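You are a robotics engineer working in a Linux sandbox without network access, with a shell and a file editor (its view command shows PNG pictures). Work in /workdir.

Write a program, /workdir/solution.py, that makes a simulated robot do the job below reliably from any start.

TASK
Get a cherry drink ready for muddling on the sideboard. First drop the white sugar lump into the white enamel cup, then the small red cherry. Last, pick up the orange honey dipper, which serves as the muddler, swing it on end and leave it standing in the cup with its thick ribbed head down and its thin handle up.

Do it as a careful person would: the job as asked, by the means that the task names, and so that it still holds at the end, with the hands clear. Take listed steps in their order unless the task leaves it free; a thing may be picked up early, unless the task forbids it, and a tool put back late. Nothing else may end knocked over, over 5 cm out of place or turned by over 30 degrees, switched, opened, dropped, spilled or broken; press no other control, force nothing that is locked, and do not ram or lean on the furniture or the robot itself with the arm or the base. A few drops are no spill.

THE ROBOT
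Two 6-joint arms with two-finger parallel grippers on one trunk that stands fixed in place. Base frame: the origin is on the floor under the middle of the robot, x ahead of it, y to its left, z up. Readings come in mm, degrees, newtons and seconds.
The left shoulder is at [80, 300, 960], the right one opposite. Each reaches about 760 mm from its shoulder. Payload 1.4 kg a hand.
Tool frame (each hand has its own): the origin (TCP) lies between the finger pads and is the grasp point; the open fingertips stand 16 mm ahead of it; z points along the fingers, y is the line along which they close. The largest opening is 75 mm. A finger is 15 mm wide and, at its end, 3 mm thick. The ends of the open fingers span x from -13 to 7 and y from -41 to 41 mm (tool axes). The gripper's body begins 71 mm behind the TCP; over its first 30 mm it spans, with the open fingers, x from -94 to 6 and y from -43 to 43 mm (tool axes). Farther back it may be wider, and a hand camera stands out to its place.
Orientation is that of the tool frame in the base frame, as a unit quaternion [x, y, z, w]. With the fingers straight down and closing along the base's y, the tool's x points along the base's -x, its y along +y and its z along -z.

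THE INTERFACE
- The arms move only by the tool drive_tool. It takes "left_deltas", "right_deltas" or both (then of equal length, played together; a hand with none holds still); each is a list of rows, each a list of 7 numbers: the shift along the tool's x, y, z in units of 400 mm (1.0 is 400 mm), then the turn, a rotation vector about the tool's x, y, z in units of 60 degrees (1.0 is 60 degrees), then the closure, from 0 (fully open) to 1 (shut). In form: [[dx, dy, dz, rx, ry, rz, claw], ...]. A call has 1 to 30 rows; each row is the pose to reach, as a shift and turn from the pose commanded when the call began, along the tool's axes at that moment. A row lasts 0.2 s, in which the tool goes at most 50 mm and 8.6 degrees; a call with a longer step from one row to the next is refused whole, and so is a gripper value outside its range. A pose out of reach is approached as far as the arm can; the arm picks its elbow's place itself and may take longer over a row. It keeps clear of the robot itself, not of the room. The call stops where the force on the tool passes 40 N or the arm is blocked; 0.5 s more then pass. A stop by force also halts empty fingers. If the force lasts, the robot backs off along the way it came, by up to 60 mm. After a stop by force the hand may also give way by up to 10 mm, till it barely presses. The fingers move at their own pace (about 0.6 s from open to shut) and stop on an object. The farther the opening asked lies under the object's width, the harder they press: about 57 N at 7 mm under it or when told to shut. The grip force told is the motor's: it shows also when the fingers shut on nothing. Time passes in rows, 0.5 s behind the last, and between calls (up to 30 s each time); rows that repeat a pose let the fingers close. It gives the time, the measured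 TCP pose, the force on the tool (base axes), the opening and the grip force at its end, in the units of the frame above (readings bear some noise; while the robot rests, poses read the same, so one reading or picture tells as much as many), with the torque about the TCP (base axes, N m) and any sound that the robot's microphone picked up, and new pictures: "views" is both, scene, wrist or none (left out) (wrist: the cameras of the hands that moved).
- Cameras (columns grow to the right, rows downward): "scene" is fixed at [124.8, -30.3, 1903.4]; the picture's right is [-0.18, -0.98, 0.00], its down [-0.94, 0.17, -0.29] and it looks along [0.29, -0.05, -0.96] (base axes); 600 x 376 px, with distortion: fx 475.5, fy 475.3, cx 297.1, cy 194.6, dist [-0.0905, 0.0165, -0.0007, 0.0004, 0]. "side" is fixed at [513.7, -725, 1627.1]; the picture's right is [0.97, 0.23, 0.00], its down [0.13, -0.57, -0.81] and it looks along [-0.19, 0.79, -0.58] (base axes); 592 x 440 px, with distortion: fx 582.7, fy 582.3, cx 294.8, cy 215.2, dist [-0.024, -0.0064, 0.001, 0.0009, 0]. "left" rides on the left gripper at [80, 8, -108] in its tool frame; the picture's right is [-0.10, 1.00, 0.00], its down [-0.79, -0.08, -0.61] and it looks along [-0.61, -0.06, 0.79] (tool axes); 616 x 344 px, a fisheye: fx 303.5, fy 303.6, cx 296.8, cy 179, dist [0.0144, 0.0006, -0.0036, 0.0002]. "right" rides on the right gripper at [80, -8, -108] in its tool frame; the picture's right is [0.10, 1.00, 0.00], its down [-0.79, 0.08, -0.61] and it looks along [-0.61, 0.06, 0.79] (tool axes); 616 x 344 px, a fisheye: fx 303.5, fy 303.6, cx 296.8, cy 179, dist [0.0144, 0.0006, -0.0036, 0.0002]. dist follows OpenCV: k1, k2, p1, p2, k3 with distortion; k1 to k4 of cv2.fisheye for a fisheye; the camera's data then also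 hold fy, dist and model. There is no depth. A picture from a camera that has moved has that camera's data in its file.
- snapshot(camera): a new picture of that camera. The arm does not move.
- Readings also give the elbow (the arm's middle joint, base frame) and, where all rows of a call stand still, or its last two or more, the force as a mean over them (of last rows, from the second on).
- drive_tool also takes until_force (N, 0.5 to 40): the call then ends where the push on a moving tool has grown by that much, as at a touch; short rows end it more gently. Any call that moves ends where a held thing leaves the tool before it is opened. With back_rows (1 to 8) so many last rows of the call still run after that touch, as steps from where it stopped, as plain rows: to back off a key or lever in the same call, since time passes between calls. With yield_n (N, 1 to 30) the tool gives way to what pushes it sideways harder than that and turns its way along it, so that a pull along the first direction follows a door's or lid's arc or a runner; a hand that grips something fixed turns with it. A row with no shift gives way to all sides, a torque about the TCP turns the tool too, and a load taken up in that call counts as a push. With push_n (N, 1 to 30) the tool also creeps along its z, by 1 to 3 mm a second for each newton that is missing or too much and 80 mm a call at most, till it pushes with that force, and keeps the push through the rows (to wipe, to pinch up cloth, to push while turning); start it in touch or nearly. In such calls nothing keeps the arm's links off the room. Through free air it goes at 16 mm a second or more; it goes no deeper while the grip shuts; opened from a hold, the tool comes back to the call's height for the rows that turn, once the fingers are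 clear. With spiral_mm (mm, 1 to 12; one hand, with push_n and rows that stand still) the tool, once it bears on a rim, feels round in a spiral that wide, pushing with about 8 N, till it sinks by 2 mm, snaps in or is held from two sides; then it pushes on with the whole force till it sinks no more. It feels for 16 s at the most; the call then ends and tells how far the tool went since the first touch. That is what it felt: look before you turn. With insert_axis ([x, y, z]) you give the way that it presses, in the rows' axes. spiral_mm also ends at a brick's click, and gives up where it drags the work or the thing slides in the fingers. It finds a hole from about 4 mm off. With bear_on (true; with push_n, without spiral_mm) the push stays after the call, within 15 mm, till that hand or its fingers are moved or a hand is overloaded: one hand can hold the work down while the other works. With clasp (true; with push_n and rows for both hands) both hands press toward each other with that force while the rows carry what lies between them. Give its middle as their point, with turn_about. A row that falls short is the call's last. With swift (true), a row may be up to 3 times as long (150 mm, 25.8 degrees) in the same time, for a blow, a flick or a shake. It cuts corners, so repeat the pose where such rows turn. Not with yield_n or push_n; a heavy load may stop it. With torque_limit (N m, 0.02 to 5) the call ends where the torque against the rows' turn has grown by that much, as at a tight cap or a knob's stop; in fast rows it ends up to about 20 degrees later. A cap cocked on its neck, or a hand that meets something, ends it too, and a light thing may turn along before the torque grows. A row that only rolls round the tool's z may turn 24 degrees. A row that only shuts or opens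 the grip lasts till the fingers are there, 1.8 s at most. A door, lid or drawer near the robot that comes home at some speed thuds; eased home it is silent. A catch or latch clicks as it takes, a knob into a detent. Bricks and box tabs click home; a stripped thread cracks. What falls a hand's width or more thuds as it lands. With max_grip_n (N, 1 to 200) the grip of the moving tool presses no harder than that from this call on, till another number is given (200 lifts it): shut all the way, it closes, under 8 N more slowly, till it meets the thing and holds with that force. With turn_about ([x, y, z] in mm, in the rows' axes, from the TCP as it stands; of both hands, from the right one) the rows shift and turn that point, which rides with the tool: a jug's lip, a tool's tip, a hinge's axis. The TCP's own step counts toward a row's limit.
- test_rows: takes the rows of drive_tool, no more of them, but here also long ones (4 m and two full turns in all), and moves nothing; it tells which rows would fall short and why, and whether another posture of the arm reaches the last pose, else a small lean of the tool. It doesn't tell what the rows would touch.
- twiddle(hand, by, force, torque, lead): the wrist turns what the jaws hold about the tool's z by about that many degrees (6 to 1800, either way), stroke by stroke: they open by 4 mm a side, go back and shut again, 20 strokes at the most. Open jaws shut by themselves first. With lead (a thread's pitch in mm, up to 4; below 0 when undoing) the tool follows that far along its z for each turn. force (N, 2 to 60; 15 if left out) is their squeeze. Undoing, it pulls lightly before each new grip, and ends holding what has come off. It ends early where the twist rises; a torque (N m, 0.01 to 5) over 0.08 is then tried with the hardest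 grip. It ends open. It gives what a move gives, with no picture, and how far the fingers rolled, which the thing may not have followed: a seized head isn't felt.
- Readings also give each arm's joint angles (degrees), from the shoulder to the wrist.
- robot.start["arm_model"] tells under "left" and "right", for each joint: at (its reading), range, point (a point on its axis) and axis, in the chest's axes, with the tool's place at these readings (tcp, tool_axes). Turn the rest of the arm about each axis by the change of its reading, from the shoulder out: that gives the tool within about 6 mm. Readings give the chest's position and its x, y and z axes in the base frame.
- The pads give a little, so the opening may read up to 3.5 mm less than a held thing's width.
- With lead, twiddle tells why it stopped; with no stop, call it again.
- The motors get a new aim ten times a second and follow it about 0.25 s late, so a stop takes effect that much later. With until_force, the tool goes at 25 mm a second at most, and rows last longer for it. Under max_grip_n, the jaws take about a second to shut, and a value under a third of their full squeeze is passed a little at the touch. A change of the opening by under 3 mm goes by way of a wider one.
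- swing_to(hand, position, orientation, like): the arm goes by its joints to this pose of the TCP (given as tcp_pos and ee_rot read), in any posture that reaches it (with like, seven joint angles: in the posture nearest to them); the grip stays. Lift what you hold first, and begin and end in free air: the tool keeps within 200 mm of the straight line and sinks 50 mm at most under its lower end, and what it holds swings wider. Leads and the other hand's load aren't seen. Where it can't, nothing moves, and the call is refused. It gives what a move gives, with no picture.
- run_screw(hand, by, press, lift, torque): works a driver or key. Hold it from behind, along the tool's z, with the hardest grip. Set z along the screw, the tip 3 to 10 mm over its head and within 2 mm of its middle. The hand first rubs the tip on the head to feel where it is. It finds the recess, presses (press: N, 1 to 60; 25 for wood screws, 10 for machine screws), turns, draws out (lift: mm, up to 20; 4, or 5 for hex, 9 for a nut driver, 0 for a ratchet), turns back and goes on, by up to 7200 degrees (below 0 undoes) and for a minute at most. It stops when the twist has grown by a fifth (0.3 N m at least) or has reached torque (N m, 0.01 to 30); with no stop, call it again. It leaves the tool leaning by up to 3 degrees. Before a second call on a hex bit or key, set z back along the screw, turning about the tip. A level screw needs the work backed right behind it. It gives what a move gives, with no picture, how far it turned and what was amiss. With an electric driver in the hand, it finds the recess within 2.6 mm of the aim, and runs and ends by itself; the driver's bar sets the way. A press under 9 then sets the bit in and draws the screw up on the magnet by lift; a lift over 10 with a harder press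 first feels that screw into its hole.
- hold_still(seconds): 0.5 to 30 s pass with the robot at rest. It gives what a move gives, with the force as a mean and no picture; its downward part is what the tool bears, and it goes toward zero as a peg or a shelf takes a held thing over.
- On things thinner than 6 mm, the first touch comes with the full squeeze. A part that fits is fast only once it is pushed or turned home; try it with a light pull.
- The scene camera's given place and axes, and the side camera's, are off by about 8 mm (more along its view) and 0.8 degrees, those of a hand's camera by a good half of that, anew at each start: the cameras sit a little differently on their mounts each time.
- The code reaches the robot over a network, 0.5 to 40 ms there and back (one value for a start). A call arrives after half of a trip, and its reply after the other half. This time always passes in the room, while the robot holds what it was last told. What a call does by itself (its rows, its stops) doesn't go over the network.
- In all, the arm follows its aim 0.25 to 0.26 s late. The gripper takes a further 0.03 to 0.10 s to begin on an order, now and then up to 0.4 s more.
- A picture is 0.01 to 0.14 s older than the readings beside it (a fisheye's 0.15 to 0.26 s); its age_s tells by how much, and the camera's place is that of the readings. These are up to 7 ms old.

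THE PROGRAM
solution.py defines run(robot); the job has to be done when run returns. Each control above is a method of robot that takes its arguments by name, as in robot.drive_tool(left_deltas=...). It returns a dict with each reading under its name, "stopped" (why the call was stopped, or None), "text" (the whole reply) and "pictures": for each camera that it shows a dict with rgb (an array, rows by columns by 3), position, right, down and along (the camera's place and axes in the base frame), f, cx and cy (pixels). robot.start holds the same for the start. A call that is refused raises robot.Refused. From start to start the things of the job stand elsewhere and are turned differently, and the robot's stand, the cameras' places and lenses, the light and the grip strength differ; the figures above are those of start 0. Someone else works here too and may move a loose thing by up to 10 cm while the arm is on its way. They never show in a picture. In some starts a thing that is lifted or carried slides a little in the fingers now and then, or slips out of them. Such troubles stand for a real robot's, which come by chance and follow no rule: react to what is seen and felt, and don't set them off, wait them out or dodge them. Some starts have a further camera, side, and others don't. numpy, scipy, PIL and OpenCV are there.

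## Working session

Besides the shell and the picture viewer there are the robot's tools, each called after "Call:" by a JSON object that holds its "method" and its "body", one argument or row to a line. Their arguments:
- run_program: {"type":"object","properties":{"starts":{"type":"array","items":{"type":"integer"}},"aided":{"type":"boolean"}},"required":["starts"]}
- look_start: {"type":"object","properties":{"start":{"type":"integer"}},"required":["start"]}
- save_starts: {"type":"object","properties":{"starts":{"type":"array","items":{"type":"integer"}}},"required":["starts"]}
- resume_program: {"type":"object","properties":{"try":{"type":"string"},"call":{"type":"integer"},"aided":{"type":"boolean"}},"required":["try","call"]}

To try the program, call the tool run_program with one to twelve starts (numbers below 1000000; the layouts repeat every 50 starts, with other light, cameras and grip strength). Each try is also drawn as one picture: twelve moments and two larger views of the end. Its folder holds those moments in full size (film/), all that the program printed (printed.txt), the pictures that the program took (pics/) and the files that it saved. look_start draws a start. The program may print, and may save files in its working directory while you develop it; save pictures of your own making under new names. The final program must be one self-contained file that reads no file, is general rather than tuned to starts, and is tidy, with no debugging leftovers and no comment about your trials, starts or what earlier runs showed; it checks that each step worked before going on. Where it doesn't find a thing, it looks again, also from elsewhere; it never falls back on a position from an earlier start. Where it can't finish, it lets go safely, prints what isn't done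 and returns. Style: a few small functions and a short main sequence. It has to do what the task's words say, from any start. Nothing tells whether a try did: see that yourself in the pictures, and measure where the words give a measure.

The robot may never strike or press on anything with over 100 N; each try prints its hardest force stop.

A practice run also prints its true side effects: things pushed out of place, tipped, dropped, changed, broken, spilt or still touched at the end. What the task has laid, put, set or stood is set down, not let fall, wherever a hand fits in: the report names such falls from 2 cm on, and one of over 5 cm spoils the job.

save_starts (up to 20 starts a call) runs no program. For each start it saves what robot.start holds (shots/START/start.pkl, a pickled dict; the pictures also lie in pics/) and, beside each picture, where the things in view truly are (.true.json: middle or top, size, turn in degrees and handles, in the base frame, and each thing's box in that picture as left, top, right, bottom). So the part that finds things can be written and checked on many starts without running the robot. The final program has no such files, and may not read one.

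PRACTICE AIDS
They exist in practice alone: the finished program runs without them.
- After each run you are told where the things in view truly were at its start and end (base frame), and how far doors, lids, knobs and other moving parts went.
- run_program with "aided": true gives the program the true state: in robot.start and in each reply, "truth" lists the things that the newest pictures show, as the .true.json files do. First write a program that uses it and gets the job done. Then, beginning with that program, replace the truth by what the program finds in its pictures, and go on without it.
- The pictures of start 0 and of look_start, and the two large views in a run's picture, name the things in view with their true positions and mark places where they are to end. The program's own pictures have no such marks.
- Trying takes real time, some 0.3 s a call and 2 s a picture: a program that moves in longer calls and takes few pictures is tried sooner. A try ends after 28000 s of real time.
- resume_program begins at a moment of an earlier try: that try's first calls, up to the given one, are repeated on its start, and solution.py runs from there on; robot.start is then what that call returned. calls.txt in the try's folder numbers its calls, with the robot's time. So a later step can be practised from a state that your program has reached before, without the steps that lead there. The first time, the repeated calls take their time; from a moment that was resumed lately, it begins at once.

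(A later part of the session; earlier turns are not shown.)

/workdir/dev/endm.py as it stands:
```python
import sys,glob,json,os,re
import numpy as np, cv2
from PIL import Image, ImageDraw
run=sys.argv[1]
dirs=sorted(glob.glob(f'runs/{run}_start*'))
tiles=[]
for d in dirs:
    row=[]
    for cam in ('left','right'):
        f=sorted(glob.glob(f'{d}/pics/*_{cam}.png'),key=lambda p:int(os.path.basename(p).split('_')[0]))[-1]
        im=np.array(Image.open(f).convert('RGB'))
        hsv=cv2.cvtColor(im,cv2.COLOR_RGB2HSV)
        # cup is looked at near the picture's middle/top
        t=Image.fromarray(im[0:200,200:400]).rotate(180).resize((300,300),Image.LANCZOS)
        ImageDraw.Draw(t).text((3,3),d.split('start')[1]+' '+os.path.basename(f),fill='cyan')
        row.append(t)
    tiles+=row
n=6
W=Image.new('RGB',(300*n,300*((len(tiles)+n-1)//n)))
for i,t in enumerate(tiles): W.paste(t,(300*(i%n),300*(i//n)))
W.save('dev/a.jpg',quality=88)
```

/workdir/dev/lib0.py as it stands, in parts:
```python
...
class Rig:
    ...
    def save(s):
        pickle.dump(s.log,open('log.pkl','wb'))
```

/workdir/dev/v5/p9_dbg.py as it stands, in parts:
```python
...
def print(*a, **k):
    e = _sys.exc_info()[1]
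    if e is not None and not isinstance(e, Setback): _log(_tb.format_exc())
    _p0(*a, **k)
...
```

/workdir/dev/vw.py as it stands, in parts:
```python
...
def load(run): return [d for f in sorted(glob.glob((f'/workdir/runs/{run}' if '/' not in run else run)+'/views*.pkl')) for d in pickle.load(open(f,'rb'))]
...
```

Call:
{"method": "run_program", "body": {
  "starts": [706,713,714,716,717,720,723,727,730,733,736,745]
}}

```text
start 706: the program ran to its end; ended at 201 s after 209 calls; force stops 0; side effects: none; picture: runs/046_start706/film.png
truly, at the start (base frame, mm): sugar lump middle [554.0, 25.0, 896.0], turned -75.0 degrees; enamel cup middle [670.0, -57.0, 925.0], turned -107.0 degrees; cherry middle [534.0, 171.0, 900.0], turned -169.0 degrees; honey dipper middle [476.0, -205.0, 906.0], turned 114.0 degrees; boiled potato middle [536.0, -440.0, 913.0], turned 72.0 degrees; boiled potato dish middle [596.0, -440.0, 902.0], turned -90.0 degrees; boiled potato middle [596.0, -440.0, 913.0], turned 99.0 degrees; right sideboard drawer middle [588.0, -420.0, 774.0], slid to 0.0 (shut 0.0, open 256.0); left sideboard drawer middle [588.0, 120.0, 774.0], slid to 0.0 (shut 0.0, open 256.0); boiled potato middle [656.0, -440.0, 913.0], turned 81.0 degrees; ricer saucer middle [613.0, -590.0, 910.0], turned -90.0 degrees; potato ricer middle [629.0, -590.0, 983.0], turned -90.0 degrees
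truly, at the end (base frame, mm): sugar lump middle [674.0, -45.0, 900.0], turned -81.0 degrees; enamel cup middle [670.0, -58.0, 925.0], turned -106.0 degrees; cherry middle [687.0, -67.0, 905.0], turned -26.0 degrees; honey dipper middle [656.0, -57.0, 958.0], turned 164.0 degrees; boiled potato middle [536.0, -440.0, 913.0], turned 72.0 degrees; boiled potato middle [596.0, -440.0, 913.0], turned 99.0 degrees; boiled potato dish middle [596.0, -440.0, 902.0], turned -90.0 degrees; left sideboard drawer middle [588.0, 120.0, 774.0], slid to 0.0 (shut 0.0, open 256.0); boiled potato middle [656.0, -440.0, 913.0], turned 81.0 degrees
truly, parts that move: right sideboard drawer slides from 0 (shut) to 256 (open) mm: 0 at the start, 0 to 0 on the way, 0 at the end; left sideboard drawer slides from 0 (shut) to 256 (open) mm: 0 at the start, 0 to 0 on the way, 0 at the end; bay leaf drawer slides from 0 (shut) to 98 (open) mm: 0 at the start, 0 to 0 on the way, 0 at the end; nutmeg drawer slides from 0 (shut) to 98 (open) mm: 0 at the start, 0 to 0 on the way, 0 at the end; cinnamon drawer slides from 0 (shut) to 98 (open) mm: 0 at the start, 0 to 0 on the way, 0 at the end; star anise drawer slides from 0 (shut) to 98 (open) mm: 0 at the start, 0 to 0 on the way, 0 at the end; stock cube drawer slides from 0 (shut) to 98 (open) mm: 0 at the start, 0 to 0 on the way, 0 at the end; liquorice root drawer slides from 0 (shut) to 98 (open) mm: 0 at the start, 0 to 0 on the way, 0 at the end
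Trying again: the sugar lump is not where it was.

start 713: the program ran to its end; ended at 183 s after 185 calls; force stops 0; side effects: none; picture: runs/046_start713/film.png
truly, at the start (base frame, mm): sugar lump middle [516.0, 117.0, 896.0], turned 62.0 degrees; enamel cup middle [483.0, 6.0, 925.0], turned -165.0 degrees; cherry middle [388.0, 247.0, 900.0], turned 177.0 degrees; honey dipper middle [349.0, -137.0, 906.0], turned -74.0 degrees; boiled potato middle [386.0, -340.0, 913.0], turned 72.0 degrees; ricer saucer middle [463.0, -490.0, 910.0], turned -90.0 degrees; boiled potato middle [446.0, -340.0, 913.0], turned 99.0 degrees; potato ricer middle [479.0, -490.0, 983.0], turned -90.0 degrees; boiled potato dish middle [446.0, -340.0, 902.0], turned -90.0 degrees; boiled potato middle [506.0, -340.0, 913.0], turned 81.0 degrees; right sideboard drawer middle [438.0, -320.0, 774.0], slid to 0.0 (shut 0.0, open 256.0); potato ricer lever middle [571.0, -490.0, 1211.0], turned to 98.0 degrees (shut 0.0, open 98.0); left sideboard drawer middle [438.0, 220.0, 774.0], slid to 0.0 (shut 0.0, open 256.0)
truly, at the end (base frame, mm): sugar lump middle [483.0, -9.0, 900.0], turned 17.0 degrees; enamel cup middle [479.0, 3.0, 925.0], turned -166.0 degrees; cherry middle [492.0, 17.0, 904.0], turned -124.0 degrees; honey dipper middle [468.0, -6.0, 956.0], turned -164.0 degrees; boiled potato middle [386.0, -340.0, 913.0], turned 72.0 degrees; boiled potato middle [446.0, -340.0, 913.0], turned 99.0 degrees; boiled potato dish middle [446.0, -340.0, 902.0], turned -90.0 degrees; boiled potato middle [506.0, -340.0, 913.0], turned 81.0 degrees; left sideboard drawer middle [438.0, 220.0, 774.0], slid to 0.0 (shut 0.0, open 256.0); right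 sideboard drawer middle [438.0, -320.0, 774.0], slid to 0.0 (shut 0.0, open 256.0); ricer saucer middle [463.0, -490.0, 910.0], turned -90.0 degrees; potato ricer middle [479.0, -490.0, 983.0], turned -90.0 degrees; potato ricer lever middle [571.0, -490.0, 1211.0], turned to 98.0 degrees (shut 0.0, open 98.0)
truly, parts that move: right sideboard drawer slides from 0 (shut) to 256 (open) mm: 0 at the start, 0 to 0 on the way, 0 at the end; potato ricer lever turns from 0 (shut) to 98 (open) degrees: 98 at the start, 98 to 98 on the way, 98 at the end; left sideboard drawer slides from 0 (shut) to 256 (open) mm: 0 at the start, 0 to 0 on the way, 0 at the end; bay leaf drawer slides from 0 (shut) to 98 (open) mm: 0 at the start, 0 to 0 on the way, 0 at the end; nutmeg drawer slides from 0 (shut) to 98 (open) mm: 0 at the start, 0 to 0 on the way, 0 at the end; vanilla drawer slides from 0 (shut) to 98 (open) mm: 0 at the start, 0 to 0 on the way, 0 at the end; star anise drawer slides from 0 (shut) to 98 (open) mm: 0 at the start, 0 to 0 on the way, 0 at the end; cinnamon drawer slides from 0 (shut) to 98 (open) mm: 0 at the start, 0 to 0 on the way, 0 at the end

start 714: the program ran to its end; ended at 231 s after 231 calls; force stops 0; side effects: none; picture: runs/046_start714/film.png
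truly, at the start (base frame, mm): sugar lump middle [495.0, 87.0, 896.0], turned -122.0 degrees; enamel cup middle [638.0, 5.0, 925.0], turned 177.0 degrees; cherry middle [644.0, 209.0, 900.0], turned -137.0 degrees; honey dipper middle [649.0, -216.0, 906.0], turned -106.0 degrees; boiled potato middle [486.0, -340.0, 913.0], turned 72.0 degrees; boiled potato dish middle [546.0, -340.0, 902.0], turned -90.0 degrees; boiled potato middle [546.0, -340.0, 913.0], turned 99.0 degrees; right sideboard drawer middle [538.0, -320.0, 774.0], slid to 0.0 (shut 0.0, open 256.0); left sideboard drawer middle [538.0, 220.0, 774.0], slid to 0.0 (shut 0.0, open 256.0); boiled potato middle [606.0, -340.0, 913.0], turned 81.0 degrees; ricer saucer middle [563.0, -490.0, 910.0], turned -90.0 degrees; potato ricer middle [579.0, -490.0, 983.0], turned -90.0 degrees
truly, at the end (base frame, mm): sugar lump middle [653.0, 1.0, 900.0], turned -132.0 degrees; enamel cup middle [642.0, 8.0, 925.0], turned 174.0 degrees; cherry middle [626.0, -1.0, 904.0], turned -159.0 degrees; honey dipper middle [656.0, 15.0, 956.0], turned 49.0 degrees; boiled potato middle [486.0, -340.0, 913.0], turned 72.0 degrees; boiled potato middle [546.0, -340.0, 913.0], turned 99.0 degrees; boiled potato dish middle [546.0, -340.0, 902.0], turned -90.0 degrees; boiled potato middle [606.0, -340.0, 913.0], turned 81.0 degrees; left sideboard drawer middle [538.0, 220.0, 774.0], slid to 0.0 (shut 0.0, open 256.0); right sideboard drawer middle [538.0, -320.0, 774.0], slid to 0.0 (shut 0.0, open 256.0); ricer saucer middle [563.0, -490.0, 910.0], turned -90.0 degrees; potato ricer middle [579.0, -490.0, 983.0], turned -90.0 degrees
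truly, parts that move: right sideboard drawer slides from 0 (shut) to 256 (open) mm: 0 at the start, 0 to 0 on the way, 0 at the end; left sideboard drawer slides from 0 (shut) to 256 (open) mm: 0 at the start, 0 to 0 on the way, 0 at the end; bay leaf drawer slides from 0 (shut) to 98 (open) mm: 0 at the start, 0 to 0 on the way, 0 at the end; potato ricer lever turns from 0 (shut) to 98 (open) degrees: 98 at the start, 98 to 98 on the way, 98 at the end; vanilla drawer slides from 0 (shut) to 98 (open) mm: 0 at the start, 0 to 0 on the way, 0 at the end; star anise drawer slides from 0 (shut) to 98 (open) mm: 0 at the start, 0 to 0 on the way, 0 at the end; nutmeg drawer slides from 0 (shut) to 98 (open) mm: 0 at the start, 0 to 0 on the way, 0 at the end; cinnamon drawer slides from 0 (shut) to 98 (open) mm: 0 at the start, 0 to 0 on the way, 0 at the end
Trying again: the sugar lump is not where it was.
Trying again: stopped in row 5 (right hand): the held thing left the tool; the commanded pose is now the measured one.

start 716: the program ran to its end; ended at 229 s after 233 calls; force stops 0; side effects: none; picture: runs/046_start716/film.png
truly, at the start (base frame, mm): sugar lump middle [461.0, 152.0, 896.0], turned -125.0 degrees; enamel cup middle [454.0, -18.0, 925.0], turned -79.0 degrees; cherry middle [531.0, 34.0, 900.0], turned 99.0 degrees; honey dipper middle [663.0, -151.0, 906.0], turned 82.0 degrees; boiled potato middle [486.0, -390.0, 913.0], turned 72.0 degrees; boiled potato dish middle [546.0, -390.0, 902.0], turned -90.0 degrees; boiled potato middle [546.0, -390.0, 913.0], turned 99.0 degrees; right sideboard drawer middle [538.0, -370.0, 774.0], slid to 0.0 (shut 0.0, open 256.0); left sideboard drawer middle [538.0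, 170.0, 774.0], slid to 0.0 (shut 0.0, open 256.0); boiled potato middle [606.0, -390.0, 913.0], turned 81.0 degrees; ricer saucer middle [563.0, -540.0, 910.0], turned -90.0 degrees; potato ricer middle [579.0, -540.0, 983.0], turned -90.0 degrees
truly, at the end (base frame, mm): sugar lump middle [467.0, -31.0, 900.0], turned -148.0 degrees; enamel cup middle [460.0, -23.0, 925.0], turned -74.0 degrees; cherry middle [445.0, -12.0, 903.0], turned -32.0 degrees; honey dipper middle [469.0, -25.0, 956.0], turned 49.0 degrees; boiled potato middle [486.0, -390.0, 913.0], turned 72.0 degrees; boiled potato middle [546.0, -390.0, 913.0], turned 99.0 degrees; boiled potato dish middle [546.0, -390.0, 902.0], turned -90.0 degrees; left sideboard drawer middle [538.0, 170.0, 774.0], slid to 0.0 (shut 0.0, open 256.0); boiled potato middle [606.0, -390.0, 913.0], turned 81.0 degrees; right sideboard drawer middle [538.0, -370.0, 774.0], slid to 0.0 (shut 0.0, open 256.0)
truly, parts that move: right sideboard drawer slides from 0 (shut) to 256 (open) mm: 0 at the start, 0 to 0 on the way, 0 at the end; left sideboard drawer slides from 0 (shut) to 256 (open) mm: 0 at the start, 0 to 0 on the way, 0 at the end; bay leaf drawer slides from 0 (shut) to 98 (open) mm: 0 at the start, 0 to 0 on the way, 0 at the end; potato ricer lever turns from 0 (shut) to 98 (open) degrees: 98 at the start, 98 to 98 on the way, 98 at the end; star anise drawer slides from 0 (shut) to 98 (open) mm: 0 at the start, 0 to 0 on the way, 0 at the end; vanilla drawer slides from 0 (shut) to 98 (open) mm: 0 at the start, 0 to 0 on the way, 0 at the end; nutmeg drawer slides from 0 (shut) to 98 (open) mm: 0 at the start, 0 to 0 on the way, 0 at the end; cinnamon drawer slides from 0 (shut) to 98 (open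) mm: 0 at the start, 0 to 0 on the way, 0 at the end

start 717: the program ran to its end; ended at 234 s after 244 calls; force stops 0; side effects: none; picture: runs/046_start717/film.png
truly, at the start (base frame, mm): sugar lump middle [381.0, 52.0, 896.0], turned -98.0 degrees; enamel cup middle [639.0, -50.0, 925.0], turned 59.0 degrees; cherry middle [487.0, 173.0, 900.0], turned 139.0 degrees; honey dipper middle [390.0, -219.0, 906.0], turned 133.0 degrees; boiled potato middle [436.0, -340.0, 913.0], turned 72.0 degrees; boiled potato dish middle [496.0, -340.0, 902.0], turned -90.0 degrees; boiled potato middle [496.0, -340.0, 913.0], turned 99.0 degrees; right sideboard drawer middle [488.0, -320.0, 774.0], slid to 0.0 (shut 0.0, open 256.0); left sideboard drawer middle [488.0, 220.0, 774.0], slid to 0.0 (shut 0.0, open 256.0); boiled potato middle [556.0, -340.0, 913.0], turned 81.0 degrees; ricer saucer middle [513.0, -490.0, 910.0], turned -90.0 degrees; potato ricer middle [529.0, -490.0, 983.0], turned -90.0 degrees
truly, at the end (base frame, mm): sugar lump middle [649.0, -46.0, 900.0], turned -179.0 degrees; enamel cup middle [645.0, -50.0, 925.0], turned 58.0 degrees; cherry middle [628.0, -46.0, 904.0], turned 160.0 degrees; honey dipper middle [661.0, -50.0, 956.0], turned 1.0 degrees; boiled potato middle [436.0, -340.0, 913.0], turned 72.0 degrees; boiled potato middle [496.0, -340.0, 913.0], turned 99.0 degrees; boiled potato dish middle [496.0, -340.0, 902.0], turned -90.0 degrees; boiled potato middle [556.0, -340.0, 913.0], turned 81.0 degrees; left sideboard drawer middle [488.0, 220.0, 774.0], slid to 0.0 (shut 0.0, open 256.0); right sideboard drawer middle [488.0, -320.0, 774.0], slid to 0.0 (shut 0.0, open 256.0); ricer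 saucer middle [513.0, -490.0, 910.0], turned -90.0 degrees; potato ricer middle [529.0, -490.0, 983.0], turned -90.0 degrees; potato ricer lever middle [621.0, -490.0, 1211.0], turned to 98.0 degrees (shut 0.0, open 98.0)
truly, parts that move: right sideboard drawer slides from 0 (shut) to 256 (open) mm: 0 at the start, 0 to 0 on the way, 0 at the end; left sideboard drawer slides from 0 (shut) to 256 (open) mm: 0 at the start, 0 to 0 on the way, 0 at the end; potato ricer lever turns from 0 (shut) to 98 (open) degrees: 98 at the start, 98 to 98 on the way, 98 at the end; bay leaf drawer slides from 0 (shut) to 98 (open) mm: 0 at the start, 0 to 0 on the way, 0 at the end; nutmeg drawer slides from 0 (shut) to 98 (open) mm: 0 at the start, 0 to 0 on the way, 0 at the end; vanilla drawer slides from 0 (shut) to 98 (open) mm: 0 at the start, 0 to 0 on the way, 0 at the end; star anise drawer slides from 0 (shut) to 98 (open) mm: 0 at the start, 0 to 0 on the way, 0 at the end; cinnamon drawer slides from 0 (shut) to 98 (open) mm: 0 at the start, 0 to 0 on the way, 0 at the end

start 720: the program ran to its end; ended at 223 s after 232 calls; force stops 0; side effects: none; picture: runs/046_start720/film.png
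truly, at the start (base frame, mm): sugar lump middle [586.0, 74.0, 896.0], turned -142.0 degrees; enamel cup middle [439.0, -33.0, 925.0], turned -138.0 degrees; cherry middle [526.0, 200.0, 900.0], turned -177.0 degrees; honey dipper middle [542.0, -195.0, 906.0], turned 42.0 degrees; boiled potato middle [486.0, -390.0, 913.0], turned 72.0 degrees; boiled potato dish middle [546.0, -390.0, 902.0], turned -90.0 degrees; boiled potato middle [546.0, -390.0, 913.0], turned 99.0 degrees; right sideboard drawer middle [538.0, -370.0, 774.0], slid to 0.0 (shut 0.0, open 256.0); left sideboard drawer middle [538.0, 170.0, 774.0], slid to 0.0 (shut 0.0, open 256.0); boiled potato middle [606.0, -390.0, 913.0], turned 81.0 degrees; ricer saucer middle [563.0, -540.0, 910.0], turned -90.0 degrees; potato ricer middle [579.0, -540.0, 983.0], turned -90.0 degrees
truly, at the end (base frame, mm): sugar lump middle [522.0, -66.0, 900.0], turned -122.0 degrees; enamel cup middle [510.0, -59.0, 925.0], turned -139.0 degrees; cherry middle [492.0, -58.0, 902.0], turned -158.0 degrees; honey dipper middle [519.0, -62.0, 956.0], turned 110.0 degrees; boiled potato middle [486.0, -390.0, 913.0], turned 72.0 degrees; boiled potato middle [546.0, -390.0, 913.0], turned 99.0 degrees; boiled potato dish middle [546.0, -390.0, 902.0], turned -90.0 degrees; boiled potato middle [606.0, -390.0, 913.0], turned 81.0 degrees; left sideboard drawer middle [538.0, 170.0, 774.0], slid to 0.0 (shut 0.0, open 256.0); right sideboard drawer middle [538.0, -370.0, 774.0], slid to 0.0 (shut 0.0, open 256.0)
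truly, parts that move: right sideboard drawer slides from 0 (shut) to 256 (open) mm: 0 at the start, 0 to 0 on the way, 0 at the end; left sideboard drawer slides from 0 (shut) to 256 (open) mm: 0 at the start, 0 to 0 on the way, 0 at the end; bay leaf drawer slides from 0 (shut) to 98 (open) mm: 0 at the start, 0 to 0 on the way, 0 at the end; potato ricer lever turns from 0 (shut) to 98 (open) degrees: 98 at the start, 98 to 98 on the way, 98 at the end; star anise drawer slides from 0 (shut) to 98 (open) mm: 0 at the start, 0 to 0 on the way, 0 at the end; vanilla drawer slides from 0 (shut) to 98 (open) mm: 0 at the start, 0 to 0 on the way, 0 at the end; nutmeg drawer slides from 0 (shut) to 98 (open) mm: 0 at the start, 0 to 0 on the way, 0 at the end; cinnamon drawer slides from 0 (shut) to 98 (open) mm: 0 at the start, 0 to 0 on the way, 0 at the end

start 723: the program ran to its end; ended at 188 s after 189 calls; force stops 0; side effects: none; picture: runs/046_start723/film.png
truly, at the start (base frame, mm): sugar lump middle [495.0, 92.0, 896.0], turned 46.0 degrees; enamel cup middle [444.0, -67.0, 925.0], turned 5.0 degrees; cherry middle [605.0, 204.0, 900.0], turned 42.0 degrees; honey dipper middle [348.0, -168.0, 906.0], turned 92.0 degrees; boiled potato middle [386.0, -340.0, 913.0], turned 72.0 degrees; ricer saucer middle [463.0, -490.0, 910.0], turned -90.0 degrees; boiled potato middle [446.0, -340.0, 913.0], turned 99.0 degrees; potato ricer middle [479.0, -490.0, 983.0], turned -90.0 degrees; boiled potato dish middle [446.0, -340.0, 902.0], turned -90.0 degrees; left sideboard drawer middle [438.0, 220.0, 774.0], slid to 0.0 (shut 0.0, open 256.0); boiled potato middle [506.0, -340.0, 913.0], turned 81.0 degrees; right sideboard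 drawer middle [438.0, -320.0, 774.0], slid to 0.0 (shut 0.0, open 256.0); potato ricer lever middle [571.0, -490.0, 1211.0], turned to 98.0 degrees (shut 0.0, open 98.0)
truly, at the end (base frame, mm): sugar lump middle [456.0, -76.0, 900.0], turned 29.0 degrees; enamel cup middle [448.0, -64.0, 925.0], turned 4.0 degrees; cherry middle [435.0, -53.0, 904.0], turned -48.0 degrees; honey dipper middle [460.0, -66.0, 956.0], turned 29.0 degrees; boiled potato middle [386.0, -340.0, 913.0], turned 72.0 degrees; boiled potato middle [446.0, -340.0, 913.0], turned 99.0 degrees; boiled potato dish middle [446.0, -340.0, 902.0], turned -90.0 degrees; boiled potato middle [506.0, -340.0, 913.0], turned 81.0 degrees; left sideboard drawer middle [438.0, 220.0, 774.0], slid to 0.0 (shut 0.0, open 256.0); right sideboard drawer middle [438.0, -320.0, 774.0], slid to 0.0 (shut 0.0, open 256.0); ricer saucer middle [463.0, -490.0, 910.0], turned -90.0 degrees; potato ricer middle [479.0, -490.0, 983.0], turned -90.0 degrees; potato ricer lever middle [571.0, -490.0, 1211.0], turned to 98.0 degrees (shut 0.0, open 98.0)
truly, parts that move: left sideboard drawer slides from 0 (shut) to 256 (open) mm: 0 at the start, 0 to 0 on the way, 0 at the end; right sideboard drawer slides from 0 (shut) to 256 (open) mm: 0 at the start, 0 to 0 on the way, 0 at the end; potato ricer lever turns from 0 (shut) to 98 (open) degrees: 98 at the start, 98 to 98 on the way, 98 at the end; bay leaf drawer slides from 0 (shut) to 98 (open) mm: 0 at the start, 0 to 0 on the way, 0 at the end; nutmeg drawer slides from 0 (shut) to 98 (open) mm: 0 at the start, 0 to 0 on the way, 0 at the end; dried chilli drawer slides from 0 (shut) to 98 (open) mm: 0 at the start, 0 to 0 on the way, 0 at the end; vanilla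 drawer slides from 0 (shut) to 98 (open) mm: 0 at the start, 0 to 0 on the way, 0 at the end; star anise drawer slides from 0 (shut) to 98 (open) mm: 0 at the start, 0 to 0 on the way, 0 at the end

start 727: the program ran to its end; ended at 268 s after 262 calls; force stops 0; side effects: none; picture: runs/046_start727/film.png
truly, at the start (base frame, mm): sugar lump middle [511.0, 159.0, 896.0], turned 11.0 degrees; enamel cup middle [596.0, 98.0, 925.0], turned -70.0 degrees; cherry middle [400.0, 211.0, 900.0], turned 32.0 degrees; honey dipper middle [591.0, -115.0, 906.0], turned -18.0 degrees; boiled potato middle [436.0, -290.0, 913.0], turned 72.0 degrees; boiled potato dish middle [496.0, -290.0, 902.0], turned -90.0 degrees; boiled potato middle [496.0, -290.0, 913.0], turned 99.0 degrees; right sideboard drawer middle [488.0, -270.0, 774.0], slid to 0.0 (shut 0.0, open 256.0); left sideboard drawer middle [488.0, 270.0, 774.0], slid to 0.0 (shut 0.0, open 256.0); ricer saucer middle [513.0, -440.0, 910.0], turned -90.0 degrees; boiled potato middle [556.0, -290.0, 913.0], turned 81.0 degrees; potato ricer middle [529.0, -440.0, 983.0], turned -90.0 degrees
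truly, at the end (base frame, mm): sugar lump middle [607.0, 97.0, 900.0], turned 38.0 degrees; enamel cup middle [600.0, 99.0, 925.0], turned -71.0 degrees; cherry middle [583.0, 86.0, 904.0], turned -75.0 degrees; honey dipper middle [608.0, 112.0, 957.0], turned 94.0 degrees; boiled potato middle [436.0, -290.0, 913.0], turned 72.0 degrees; boiled potato middle [496.0, -290.0, 913.0], turned 99.0 degrees; boiled potato dish middle [496.0, -290.0, 902.0], turned -90.0 degrees; boiled potato middle [556.0, -290.0, 913.0], turned 81.0 degrees; ricer saucer middle [513.0, -440.0, 910.0], turned -90.0 degrees; left sideboard drawer middle [488.0, 270.0, 774.0], slid to 0.0 (shut 0.0, open 256.0); right sideboard drawer middle [488.0, -270.0, 774.0], slid to 0.0 (shut 0.0, open 256.0); potato ricer middle [529.0, -440.0, 983.0], turned -90.0 degrees; potato ricer lever middle [621.0, -440.0, 1211.0], turned to 98.0 degrees (shut 0.0, open 98.0)
truly, parts that move: right sideboard drawer slides from 0 (shut) to 256 (open) mm: 0 at the start, 0 to 0 on the way, 0 at the end; left sideboard drawer slides from 0 (shut) to 256 (open) mm: 0 at the start, 0 to 0 on the way, 0 at the end; potato ricer lever turns from 0 (shut) to 98 (open) degrees: 98 at the start, 98 to 98 on the way, 98 at the end; bay leaf drawer slides from 0 (shut) to 98 (open) mm: 0 at the start, 0 to 0 on the way, 0 at the end; nutmeg drawer slides from 0 (shut) to 98 (open) mm: 0 at the start, 0 to 0 on the way, 0 at the end; vanilla drawer slides from 0 (shut) to 98 (open) mm: 0 at the start, 0 to 0 on the way, 0 at the end; star anise drawer slides from 0 (shut) to 98 (open) mm: 0 at the start, 0 to 0 on the way, 0 at the end; cinnamon drawer slides from 0 (shut) to 98 (open) mm: 0 at the start, 0 to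 0 on the way, 0 at the end
Trying again: the fingers missed the honey dipper.
Trying again: the honey dipper is not where it was.

start 730: the program ran to its end; ended at 218 s after 222 calls; force stops 0; side effects: none; picture: runs/046_start730/film.png
truly, at the start (base frame, mm): sugar lump middle [426.0, -17.0, 896.0], turned -162.0 degrees; enamel cup middle [636.0, -3.0, 925.0], turned -60.0 degrees; cherry middle [663.0, 176.0, 900.0], turned -14.0 degrees; honey dipper middle [408.0, -196.0, 906.0], turned -107.0 degrees; boiled potato middle [436.0, -390.0, 913.0], turned 72.0 degrees; boiled potato dish middle [496.0, -390.0, 902.0], turned -90.0 degrees; boiled potato middle [496.0, -390.0, 913.0], turned 99.0 degrees; right sideboard drawer middle [488.0, -370.0, 774.0], slid to 0.0 (shut 0.0, open 256.0); left sideboard drawer middle [488.0, 170.0, 774.0], slid to 0.0 (shut 0.0, open 256.0); boiled potato middle [556.0, -390.0, 913.0], turned 81.0 degrees; ricer saucer middle [513.0, -540.0, 910.0], turned -90.0 degrees; potato ricer middle [529.0, -540.0, 983.0], turned -90.0 degrees
truly, at the end (base frame, mm): sugar lump middle [627.0, 8.0, 900.0], turned -80.0 degrees; enamel cup middle [632.0, -1.0, 925.0], turned -60.0 degrees; cherry middle [644.0, -16.0, 904.0], turned 119.0 degrees; honey dipper middle [628.0, 8.0, 956.0], turned -12.0 degrees; boiled potato middle [436.0, -390.0, 913.0], turned 72.0 degrees; boiled potato middle [496.0, -390.0, 913.0], turned 99.0 degrees; boiled potato dish middle [496.0, -390.0, 902.0], turned -90.0 degrees; boiled potato middle [556.0, -390.0, 913.0], turned 81.0 degrees; left sideboard drawer middle [488.0, 170.0, 774.0], slid to 0.0 (shut 0.0, open 256.0); right sideboard drawer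 middle [488.0, -370.0, 774.0], slid to 0.0 (shut 0.0, open 256.0); ricer saucer middle [513.0, -540.0, 910.0], turned -90.0 degrees; potato ricer middle [529.0, -540.0, 983.0], turned -90.0 degrees
truly, parts that move: right sideboard drawer slides from 0 (shut) to 256 (open) mm: 0 at the start, 0 to 0 on the way, 0 at the end; left sideboard drawer slides from 0 (shut) to 256 (open) mm: 0 at the start, 0 to 0 on the way, 0 at the end; potato ricer lever turns from 0 (shut) to 98 (open) degrees: 98 at the start, 98 to 98 on the way, 98 at the end; bay leaf drawer slides from 0 (shut) to 98 (open) mm: 0 at the start, 0 to 0 on the way, 0 at the end; star anise drawer slides from 0 (shut) to 98 (open) mm: 0 at the start, 0 to 0 on the way, 0 at the end; vanilla drawer slides from 0 (shut) to 98 (open) mm: 0 at the start, 0 to 0 on the way, 0 at the end; cinnamon drawer slides from 0 (shut) to 98 (open) mm: 0 at the start, 0 to 0 on the way, 0 at the end; nutmeg drawer slides from 0 (shut) to 98 (open) mm: 0 at the start, 0 to 0 on the way, 0 at the end
Trying again: stopped in row 9 (left hand): the held thing left the tool; the commanded pose is now the measured one.

start 733: the program ran to its end; ended at 248 s after 249 calls; force stops 0; side effects: none; picture: runs/046_start733/film.png
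truly, at the start (base frame, mm): sugar lump middle [453.0, 134.0, 896.0], turned 114.0 degrees; enamel cup middle [629.0, -38.0, 925.0], turned 55.0 degrees; cherry middle [622.0, 246.0, 900.0], turned -131.0 degrees; honey dipper middle [608.0, -151.0, 906.0], turned -154.0 degrees; boiled potato middle [436.0, -340.0, 913.0], turned 72.0 degrees; boiled potato dish middle [496.0, -340.0, 902.0], turned -90.0 degrees; boiled potato middle [496.0, -340.0, 913.0], turned 99.0 degrees; right sideboard drawer middle [488.0, -320.0, 774.0], slid to 0.0 (shut 0.0, open 256.0); left sideboard drawer middle [488.0, 220.0, 774.0], slid to 0.0 (shut 0.0, open 256.0); boiled potato middle [556.0, -340.0, 913.0], turned 81.0 degrees; ricer saucer middle [513.0, -490.0, 910.0], turned -90.0 degrees; potato ricer middle [529.0, -490.0, 983.0], turned -90.0 degrees
truly, at the end (base frame, mm): sugar lump middle [621.0, -40.0, 900.0], turned 24.0 degrees; enamel cup middle [629.0, -39.0, 925.0], turned 55.0 degrees; cherry middle [645.0, -31.0, 904.0], turned -153.0 degrees; honey dipper middle [620.0, -43.0, 956.0], turned -136.0 degrees; boiled potato middle [436.0, -340.0, 913.0], turned 72.0 degrees; boiled potato middle [496.0, -340.0, 913.0], turned 99.0 degrees; boiled potato dish middle [496.0, -340.0, 902.0], turned -90.0 degrees; boiled potato middle [556.0, -340.0, 913.0], turned 81.0 degrees; left sideboard drawer middle [488.0, 220.0, 774.0], slid to 0.0 (shut 0.0, open 256.0); right sideboard drawer middle [488.0, -320.0, 774.0], slid to 0.0 (shut 0.0, open 256.0); ricer saucer middle [513.0, -490.0, 910.0], turned -90.0 degrees; potato ricer middle [529.0, -490.0, 983.0], turned -90.0 degrees; potato ricer lever middle [621.0, -490.0, 1211.0], turned to 98.0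 degrees (shut 0.0, open 98.0)
truly, parts that move: right sideboard drawer slides from 0 (shut) to 256 (open) mm: 0 at the start, 0 to 0 on the way, 0 at the end; left sideboard drawer slides from 0 (shut) to 256 (open) mm: 0 at the start, 0 to 0 on the way, 0 at the end; potato ricer lever turns from 0 (shut) to 98 (open) degrees: 98 at the start, 98 to 98 on the way, 98 at the end; bay leaf drawer slides from 0 (shut) to 98 (open) mm: 0 at the start, 0 to 0 on the way, 0 at the end; nutmeg drawer slides from 0 (shut) to 98 (open) mm: 0 at the start, 0 to 0 on the way, 0 at the end; vanilla drawer slides from 0 (shut) to 98 (open) mm: 0 at the start, 0 to 0 on the way, 0 at the end; star anise drawer slides from 0 (shut) to 98 (open) mm: 0 at the start, 0 to 0 on the way, 0 at the end; cinnamon drawer slides from 0 (shut) to 98 (open) mm: 0 at the start, 0 to 0 on the way, 0 at the end
Trying again: the sugar lump is not where it was.

start 736: the program ran to its end; ended at 259 s after 250 calls; force stops 0; side effects: none; picture: runs/046_start736/film.png
truly, at the start (base frame, mm): sugar lump middle [519.0, 91.0, 896.0], turned 91.0 degrees; enamel cup middle [420.0, -188.0, 925.0], turned -119.0 degrees; cherry middle [530.0, 198.0, 900.0], turned 106.0 degrees; honey dipper middle [634.0, -150.0, 906.0], turned 40.0 degrees; boiled potato middle [436.0, -440.0, 913.0], turned 72.0 degrees; boiled potato dish middle [496.0, -440.0, 902.0], turned -90.0 degrees; boiled potato middle [496.0, -440.0, 913.0], turned 99.0 degrees; right sideboard drawer middle [488.0, -420.0, 774.0], slid to 0.0 (shut 0.0, open 256.0); left sideboard drawer middle [488.0, 120.0, 774.0], slid to 0.0 (shut 0.0, open 256.0); boiled potato middle [556.0, -440.0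, 913.0], turned 81.0 degrees; ricer saucer middle [513.0, -590.0, 910.0], turned -90.0 degrees; potato ricer middle [529.0, -590.0, 983.0], turned -90.0 degrees
truly, at the end (base frame, mm): sugar lump middle [409.0, -174.0, 900.0], turned 132.0 degrees; enamel cup middle [418.0, -186.0, 925.0], turned -121.0 degrees; cherry middle [430.0, -195.0, 902.0], turned 101.0 degrees; honey dipper middle [422.0, -199.0, 953.0], turned -49.0 degrees; boiled potato middle [436.0, -440.0, 913.0], turned 72.0 degrees; boiled potato middle [496.0, -440.0, 913.0], turned 99.0 degrees; boiled potato dish middle [496.0, -440.0, 902.0], turned -90.0 degrees; boiled potato middle [556.0, -440.0, 913.0], turned 81.0 degrees; left sideboard drawer middle [488.0, 120.0, 774.0], slid to 0.0 (shut 0.0, open 256.0); right sideboard drawer middle [488.0, -420.0, 774.0], slid to 0.0 (shut 0.0, open 256.0); ricer saucer middle [513.0, -590.0, 910.0], turned -90.0 degrees; potato ricer middle [529.0, -590.0, 983.0], turned -90.0 degrees
truly, parts that move: right sideboard drawer slides from 0 (shut) to 256 (open) mm: 0 at the start, 0 to 0 on the way, 0 at the end; left sideboard drawer slides from 0 (shut) to 256 (open) mm: 0 at the start, 0 to 0 on the way, 0 at the end; bay leaf drawer slides from 0 (shut) to 98 (open) mm: 0 at the start, 0 to 0 on the way, 0 at the end; star anise drawer slides from 0 (shut) to 98 (open) mm: 0 at the start, 0 to 0 on the way, 0 at the end; cinnamon drawer slides from 0 (shut) to 98 (open) mm: 0 at the start, 0 to 0 on the way, 0 at the end; vanilla drawer slides from 0 (shut) to 98 (open) mm: 0 at the start, 0 to 0 on the way, 0 at the end; potato ricer lever turns from 0 (shut) to 98 (open) degrees: 98 at the start, 98 to 98 on the way, 98 at the end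; nutmeg drawer slides from 0 (shut) to 98 (open) mm: 0 at the start, 0 to 0 on the way, 0 at the end
Trying again: the sugar lump is not where it was.

start 745: the program ran to its end; ended at 257 s after 255 calls; force stops 0; side effects: none; picture: runs/046_start745/film.png
truly, at the start (base frame, mm): sugar lump middle [478.0, 161.0, 896.0], turned -85.0 degrees; enamel cup middle [621.0, -80.0, 925.0], turned -162.0 degrees; cherry middle [592.0, 167.0, 900.0], turned -178.0 degrees; honey dipper middle [568.0, -198.0, 906.0], turned 40.0 degrees; boiled potato middle [436.0, -390.0, 913.0], turned 72.0 degrees; boiled potato dish middle [496.0, -390.0, 902.0], turned -90.0 degrees; boiled potato middle [496.0, -390.0, 913.0], turned 99.0 degrees; right sideboard drawer middle [488.0, -370.0, 774.0], slid to 0.0 (shut 0.0, open 256.0); left sideboard drawer middle [488.0, 170.0, 774.0], slid to 0.0 (shut 0.0, open 256.0); boiled potato middle [556.0, -390.0, 913.0], turned 81.0 degrees; ricer saucer middle [513.0, -540.0, 910.0], turned -90.0 degrees; potato ricer middle [529.0, -540.0, 983.0], turned -90.0 degrees
truly, at the end (base frame, mm): sugar lump middle [627.0, -69.0, 900.0], turned -94.0 degrees; enamel cup middle [622.0, -80.0, 925.0], turned -162.0 degrees; cherry middle [624.0, -99.0, 904.0], turned 122.0 degrees; honey dipper middle [626.0, -70.0, 956.0], turned -99.0 degrees; boiled potato middle [436.0, -390.0, 913.0], turned 72.0 degrees; boiled potato middle [496.0, -390.0, 913.0], turned 99.0 degrees; boiled potato dish middle [496.0, -390.0, 902.0], turned -90.0 degrees; boiled potato middle [556.0, -390.0, 913.0], turned 81.0 degrees; left sideboard drawer middle [488.0, 170.0, 774.0], slid to 0.0 (shut 0.0, open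 256.0); right sideboard drawer middle [488.0, -370.0, 774.0], slid to 0.0 (shut 0.0, open 256.0); ricer saucer middle [513.0, -540.0, 910.0], turned -90.0 degrees; potato ricer middle [529.0, -540.0, 983.0], turned -90.0 degrees
truly, parts that move: right sideboard drawer slides from 0 (shut) to 256 (open) mm: 0 at the start, 0 to 0 on the way, 0 at the end; left sideboard drawer slides from 0 (shut) to 256 (open) mm: 0 at the start, 0 to 0 on the way, 0 at the end; potato ricer lever turns from 0 (shut) to 98 (open) degrees: 98 at the start, 98 to 98 on the way, 98 at the end; bay leaf drawer slides from 0 (shut) to 98 (open) mm: 0 at the start, 0 to 0 on the way, 0 at the end; star anise drawer slides from 0 (shut) to 98 (open) mm: 0 at the start, 0 to 0 on the way, 0 at the end; vanilla drawer slides from 0 (shut) to 98 (open) mm: 0 at the start, 0 to 0 on the way, 0 at the end; cinnamon drawer slides from 0 (shut) to 98 (open) mm: 0 at the start, 0 to 0 on the way, 0 at the end; nutmeg drawer slides from 0 (shut) to 98 (open) mm: 0 at the start, 0 to 0 on the way, 0 at the end
Trying again: the honey dipper is not where it was.
```

```bash
cd /workdir; cmp solution.py dev/final_candidate4.py && echo same; sed -i "s|f=sorted(glob.glob(f'{d}/pics/\*_{cam}.png'))\[-1\]|f=sorted(glob.glob(f'{d}/pics/*_{cam}.png'),key=lambda p:int(os.path.basename(p).split('_')[0]))[-1]|" dev/endm.py; python3 dev/endm.py 046
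python3 - <<'E'
from PIL import Image, ImageDraw
import glob, os, json, numpy as np
W=Image.new('RGB',(1800,1500))
for r,(s,c) in enumerate(((720,(475,-45)),)):
    fs=sorted(glob.glob(f'runs/046_start{s}/pics/*_scene.png'))
    W=Image.new('RGB',(360*5,300*((len(fs)+4)//5)))
    for i,f in enumerate(fs):
        j=json.load(open(f[:-3]+'json')); R=np.array([j['right'],j['down'],j['along']]); p=R@(np.array([*c,930])-j['position']); u,v=int(j['cx']+j['f']*p[0]/p[2]),int(j['cy']+j['f']*p[1]/p[2])
        t=Image.open(f).convert('RGB').crop((u-120,v-100,u+120,v+100)).resize((360,300),Image.LANCZOS); ImageDraw.Draw(t).text((3,3),os.path.basename(f),fill='cyan'); W.paste(t,(360*(i%5),300*(i//5)))
    W.save('dev/b.jpg',quality=88)
E
```

```text
same
```

View /workdir/dev/a.jpg

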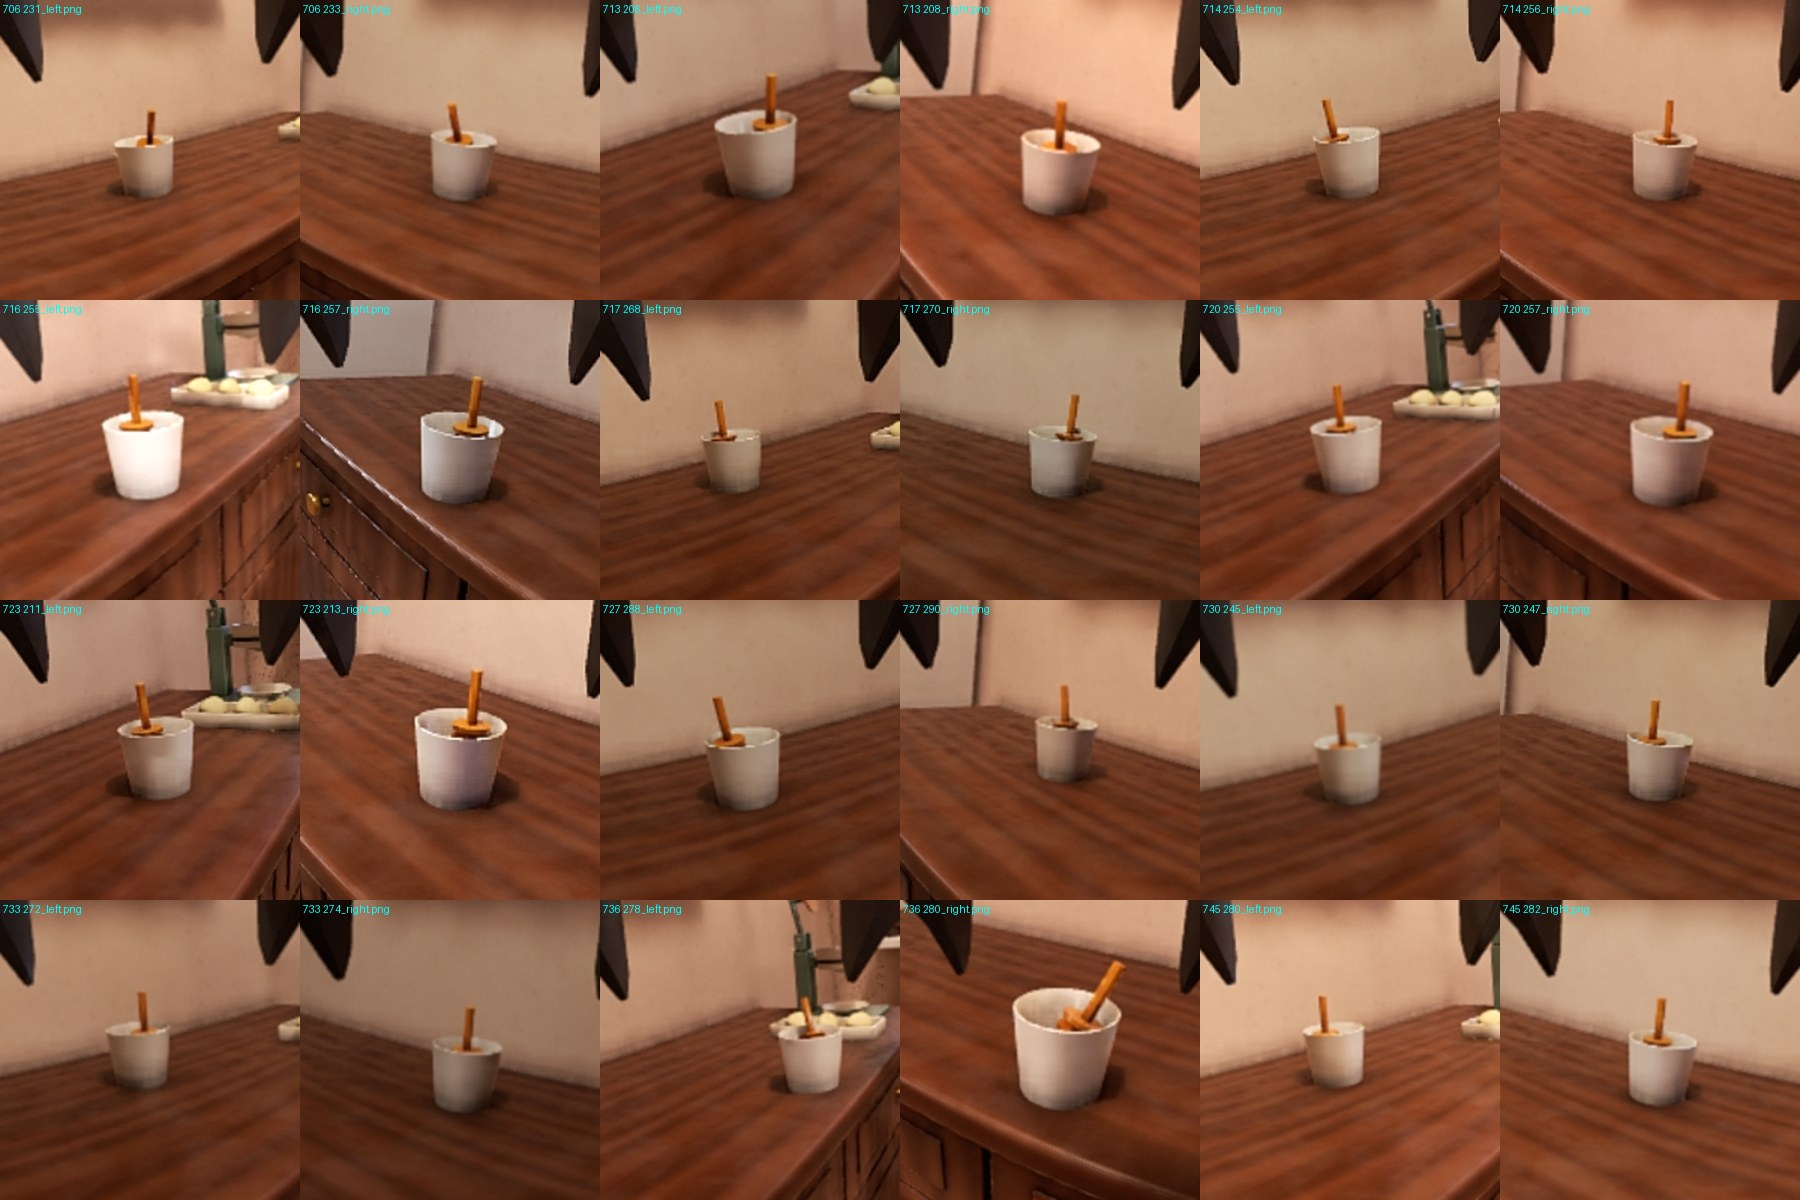

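View /workdir/dev/b.jpg

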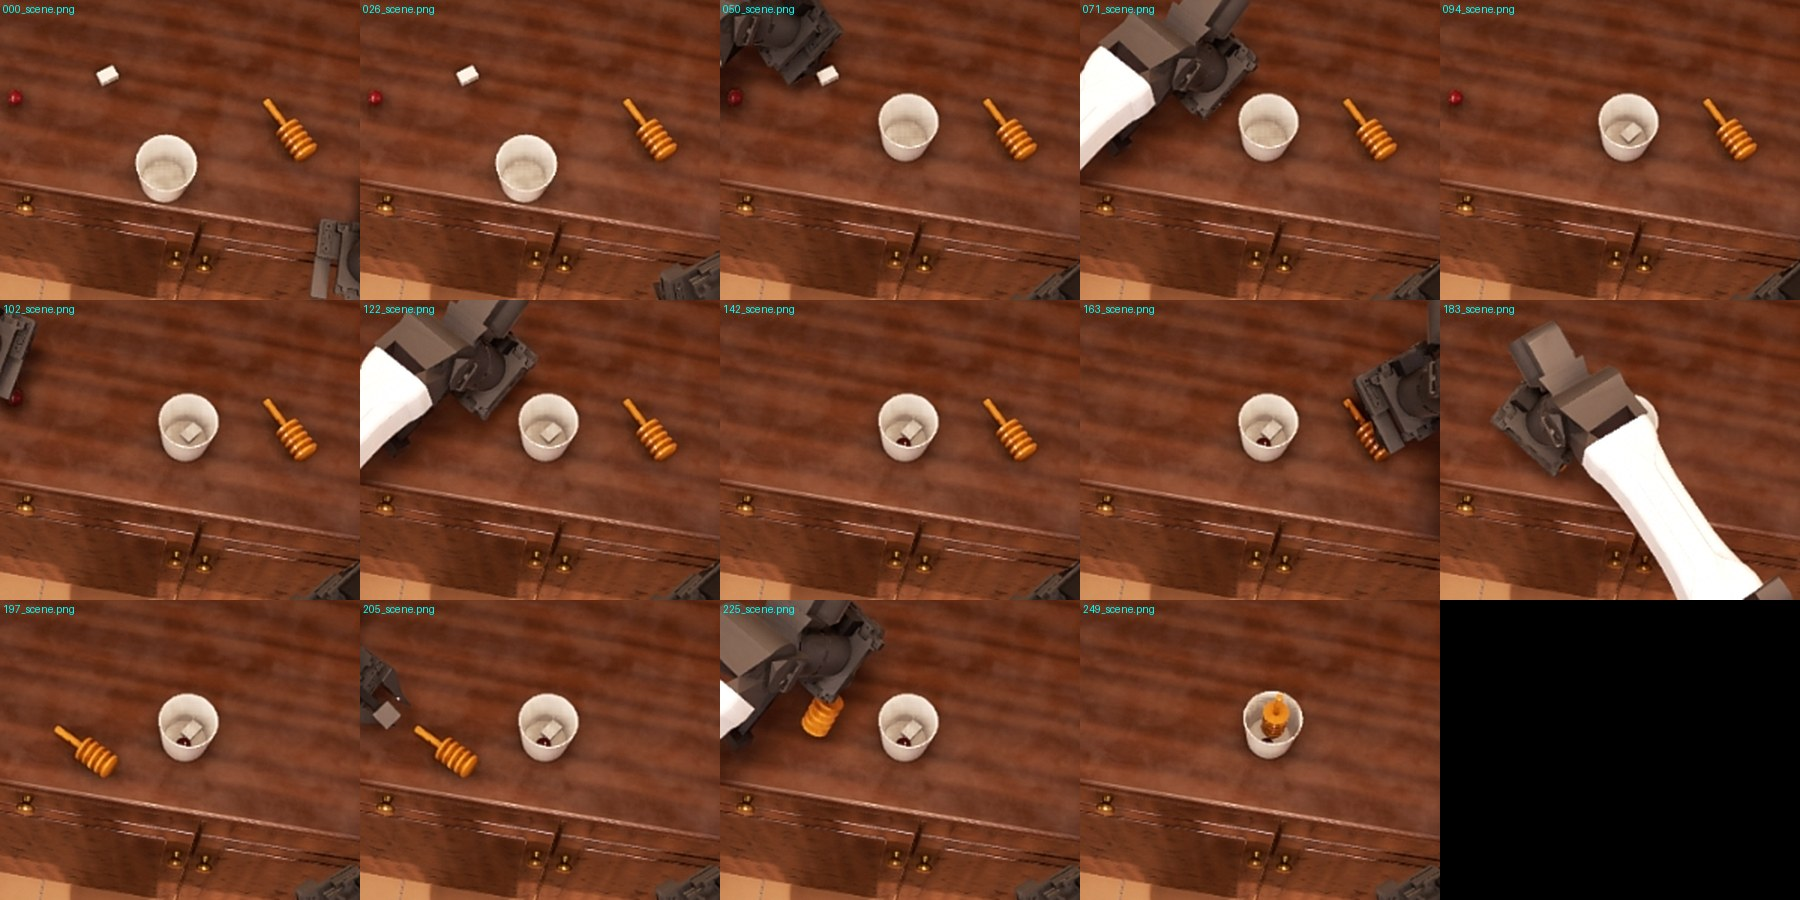

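```bash
cd /workdir; cat > dev/lean.py <<'E'
import sys,glob,json,os,numpy as np,cv2
from PIL import Image
def plane(f):
    j=json.load(open(f[:-3]+'json')); im=np.array(Image.open(f).convert('RGB')).astype(float)
    hsv=cv2.cvtColor(im.astype(np.uint8),cv2.COLOR_RGB2HSV)
    return j,im,hsv
def rays(j,uv):
    K=np.array([[j['f'],0,j['cx']],[0,j['fy'],j['cy']],[0,0,1]])
    p=cv2.fisheye.undistortPoints(np.array(uv,float)[None],K,np.array(j['dist'],float))[0]
    return np.c_[p,np.ones(len(p))]@np.array([j['right'],j['down'],j['along']])
# handle tip and root, read off the montage (tile px, rotated, x1.5)
def px(x,y): return (200+199-(x-0.5)/1.5, 199-(y-0.5)/1.5)
n=[]
for f,tip,root in (('278_left',(805-600,998-900),(812-600,1026-900)),('280_right',(1120-900,964-900),(1085-900,1016-900))):
    j,_,_=plane(f'runs/046_start736/pics/{f}.png'); r=rays(j,[px(*tip),px(*root)]); n.append(np.cross(*r))
a=np.cross(*n); a/=np.linalg.norm(a); print(a,np.degrees(np.arccos(abs(a[2]))))
E
python3 dev/lean.py
python3 - <<'E'
from PIL import Image, ImageDraw
import glob, os, json, numpy as np
tiles=[]
for s,c,half,sel in ((714,(560,0),150,None),(730,(540,0),150,None),(736,(418,-186),35,slice(-3,None))):
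    fs=sorted(glob.glob(f'runs/046_start{s}/pics/*_scene.png'))
    fs=fs[sel] if sel else fs[1:]
    for f in fs:
        j=json.load(open(f[:-3]+'json')); R=np.array([j['right'],j['down'],j['along']]); p=R@(np.array([*c,930])-j['position']); u,v=int(j['cx']+j['f']*p[0]/p[2]),int(j['cy']+j['f']*p[1]/p[2])
        t=Image.open(f).convert('RGB').crop((u-half,v-half*2//3,u+half,v+half*2//3)).resize((300,200),Image.LANCZOS); ImageDraw.Draw(t).text((3,3),f'{s} '+os.path.basename(f),fill='cyan'); tiles.append(t)
W=Image.new('RGB',(1800,200*((len(tiles)+5)//6)))
for i,t in enumerate(tiles): W.paste(t,(300*(i%6),200*(i//6)))
W.save('dev/b.jpg',quality=88)
E
```

```text
[ 0.31800691 -0.37768832  0.86961091] 29.586543927566183
```

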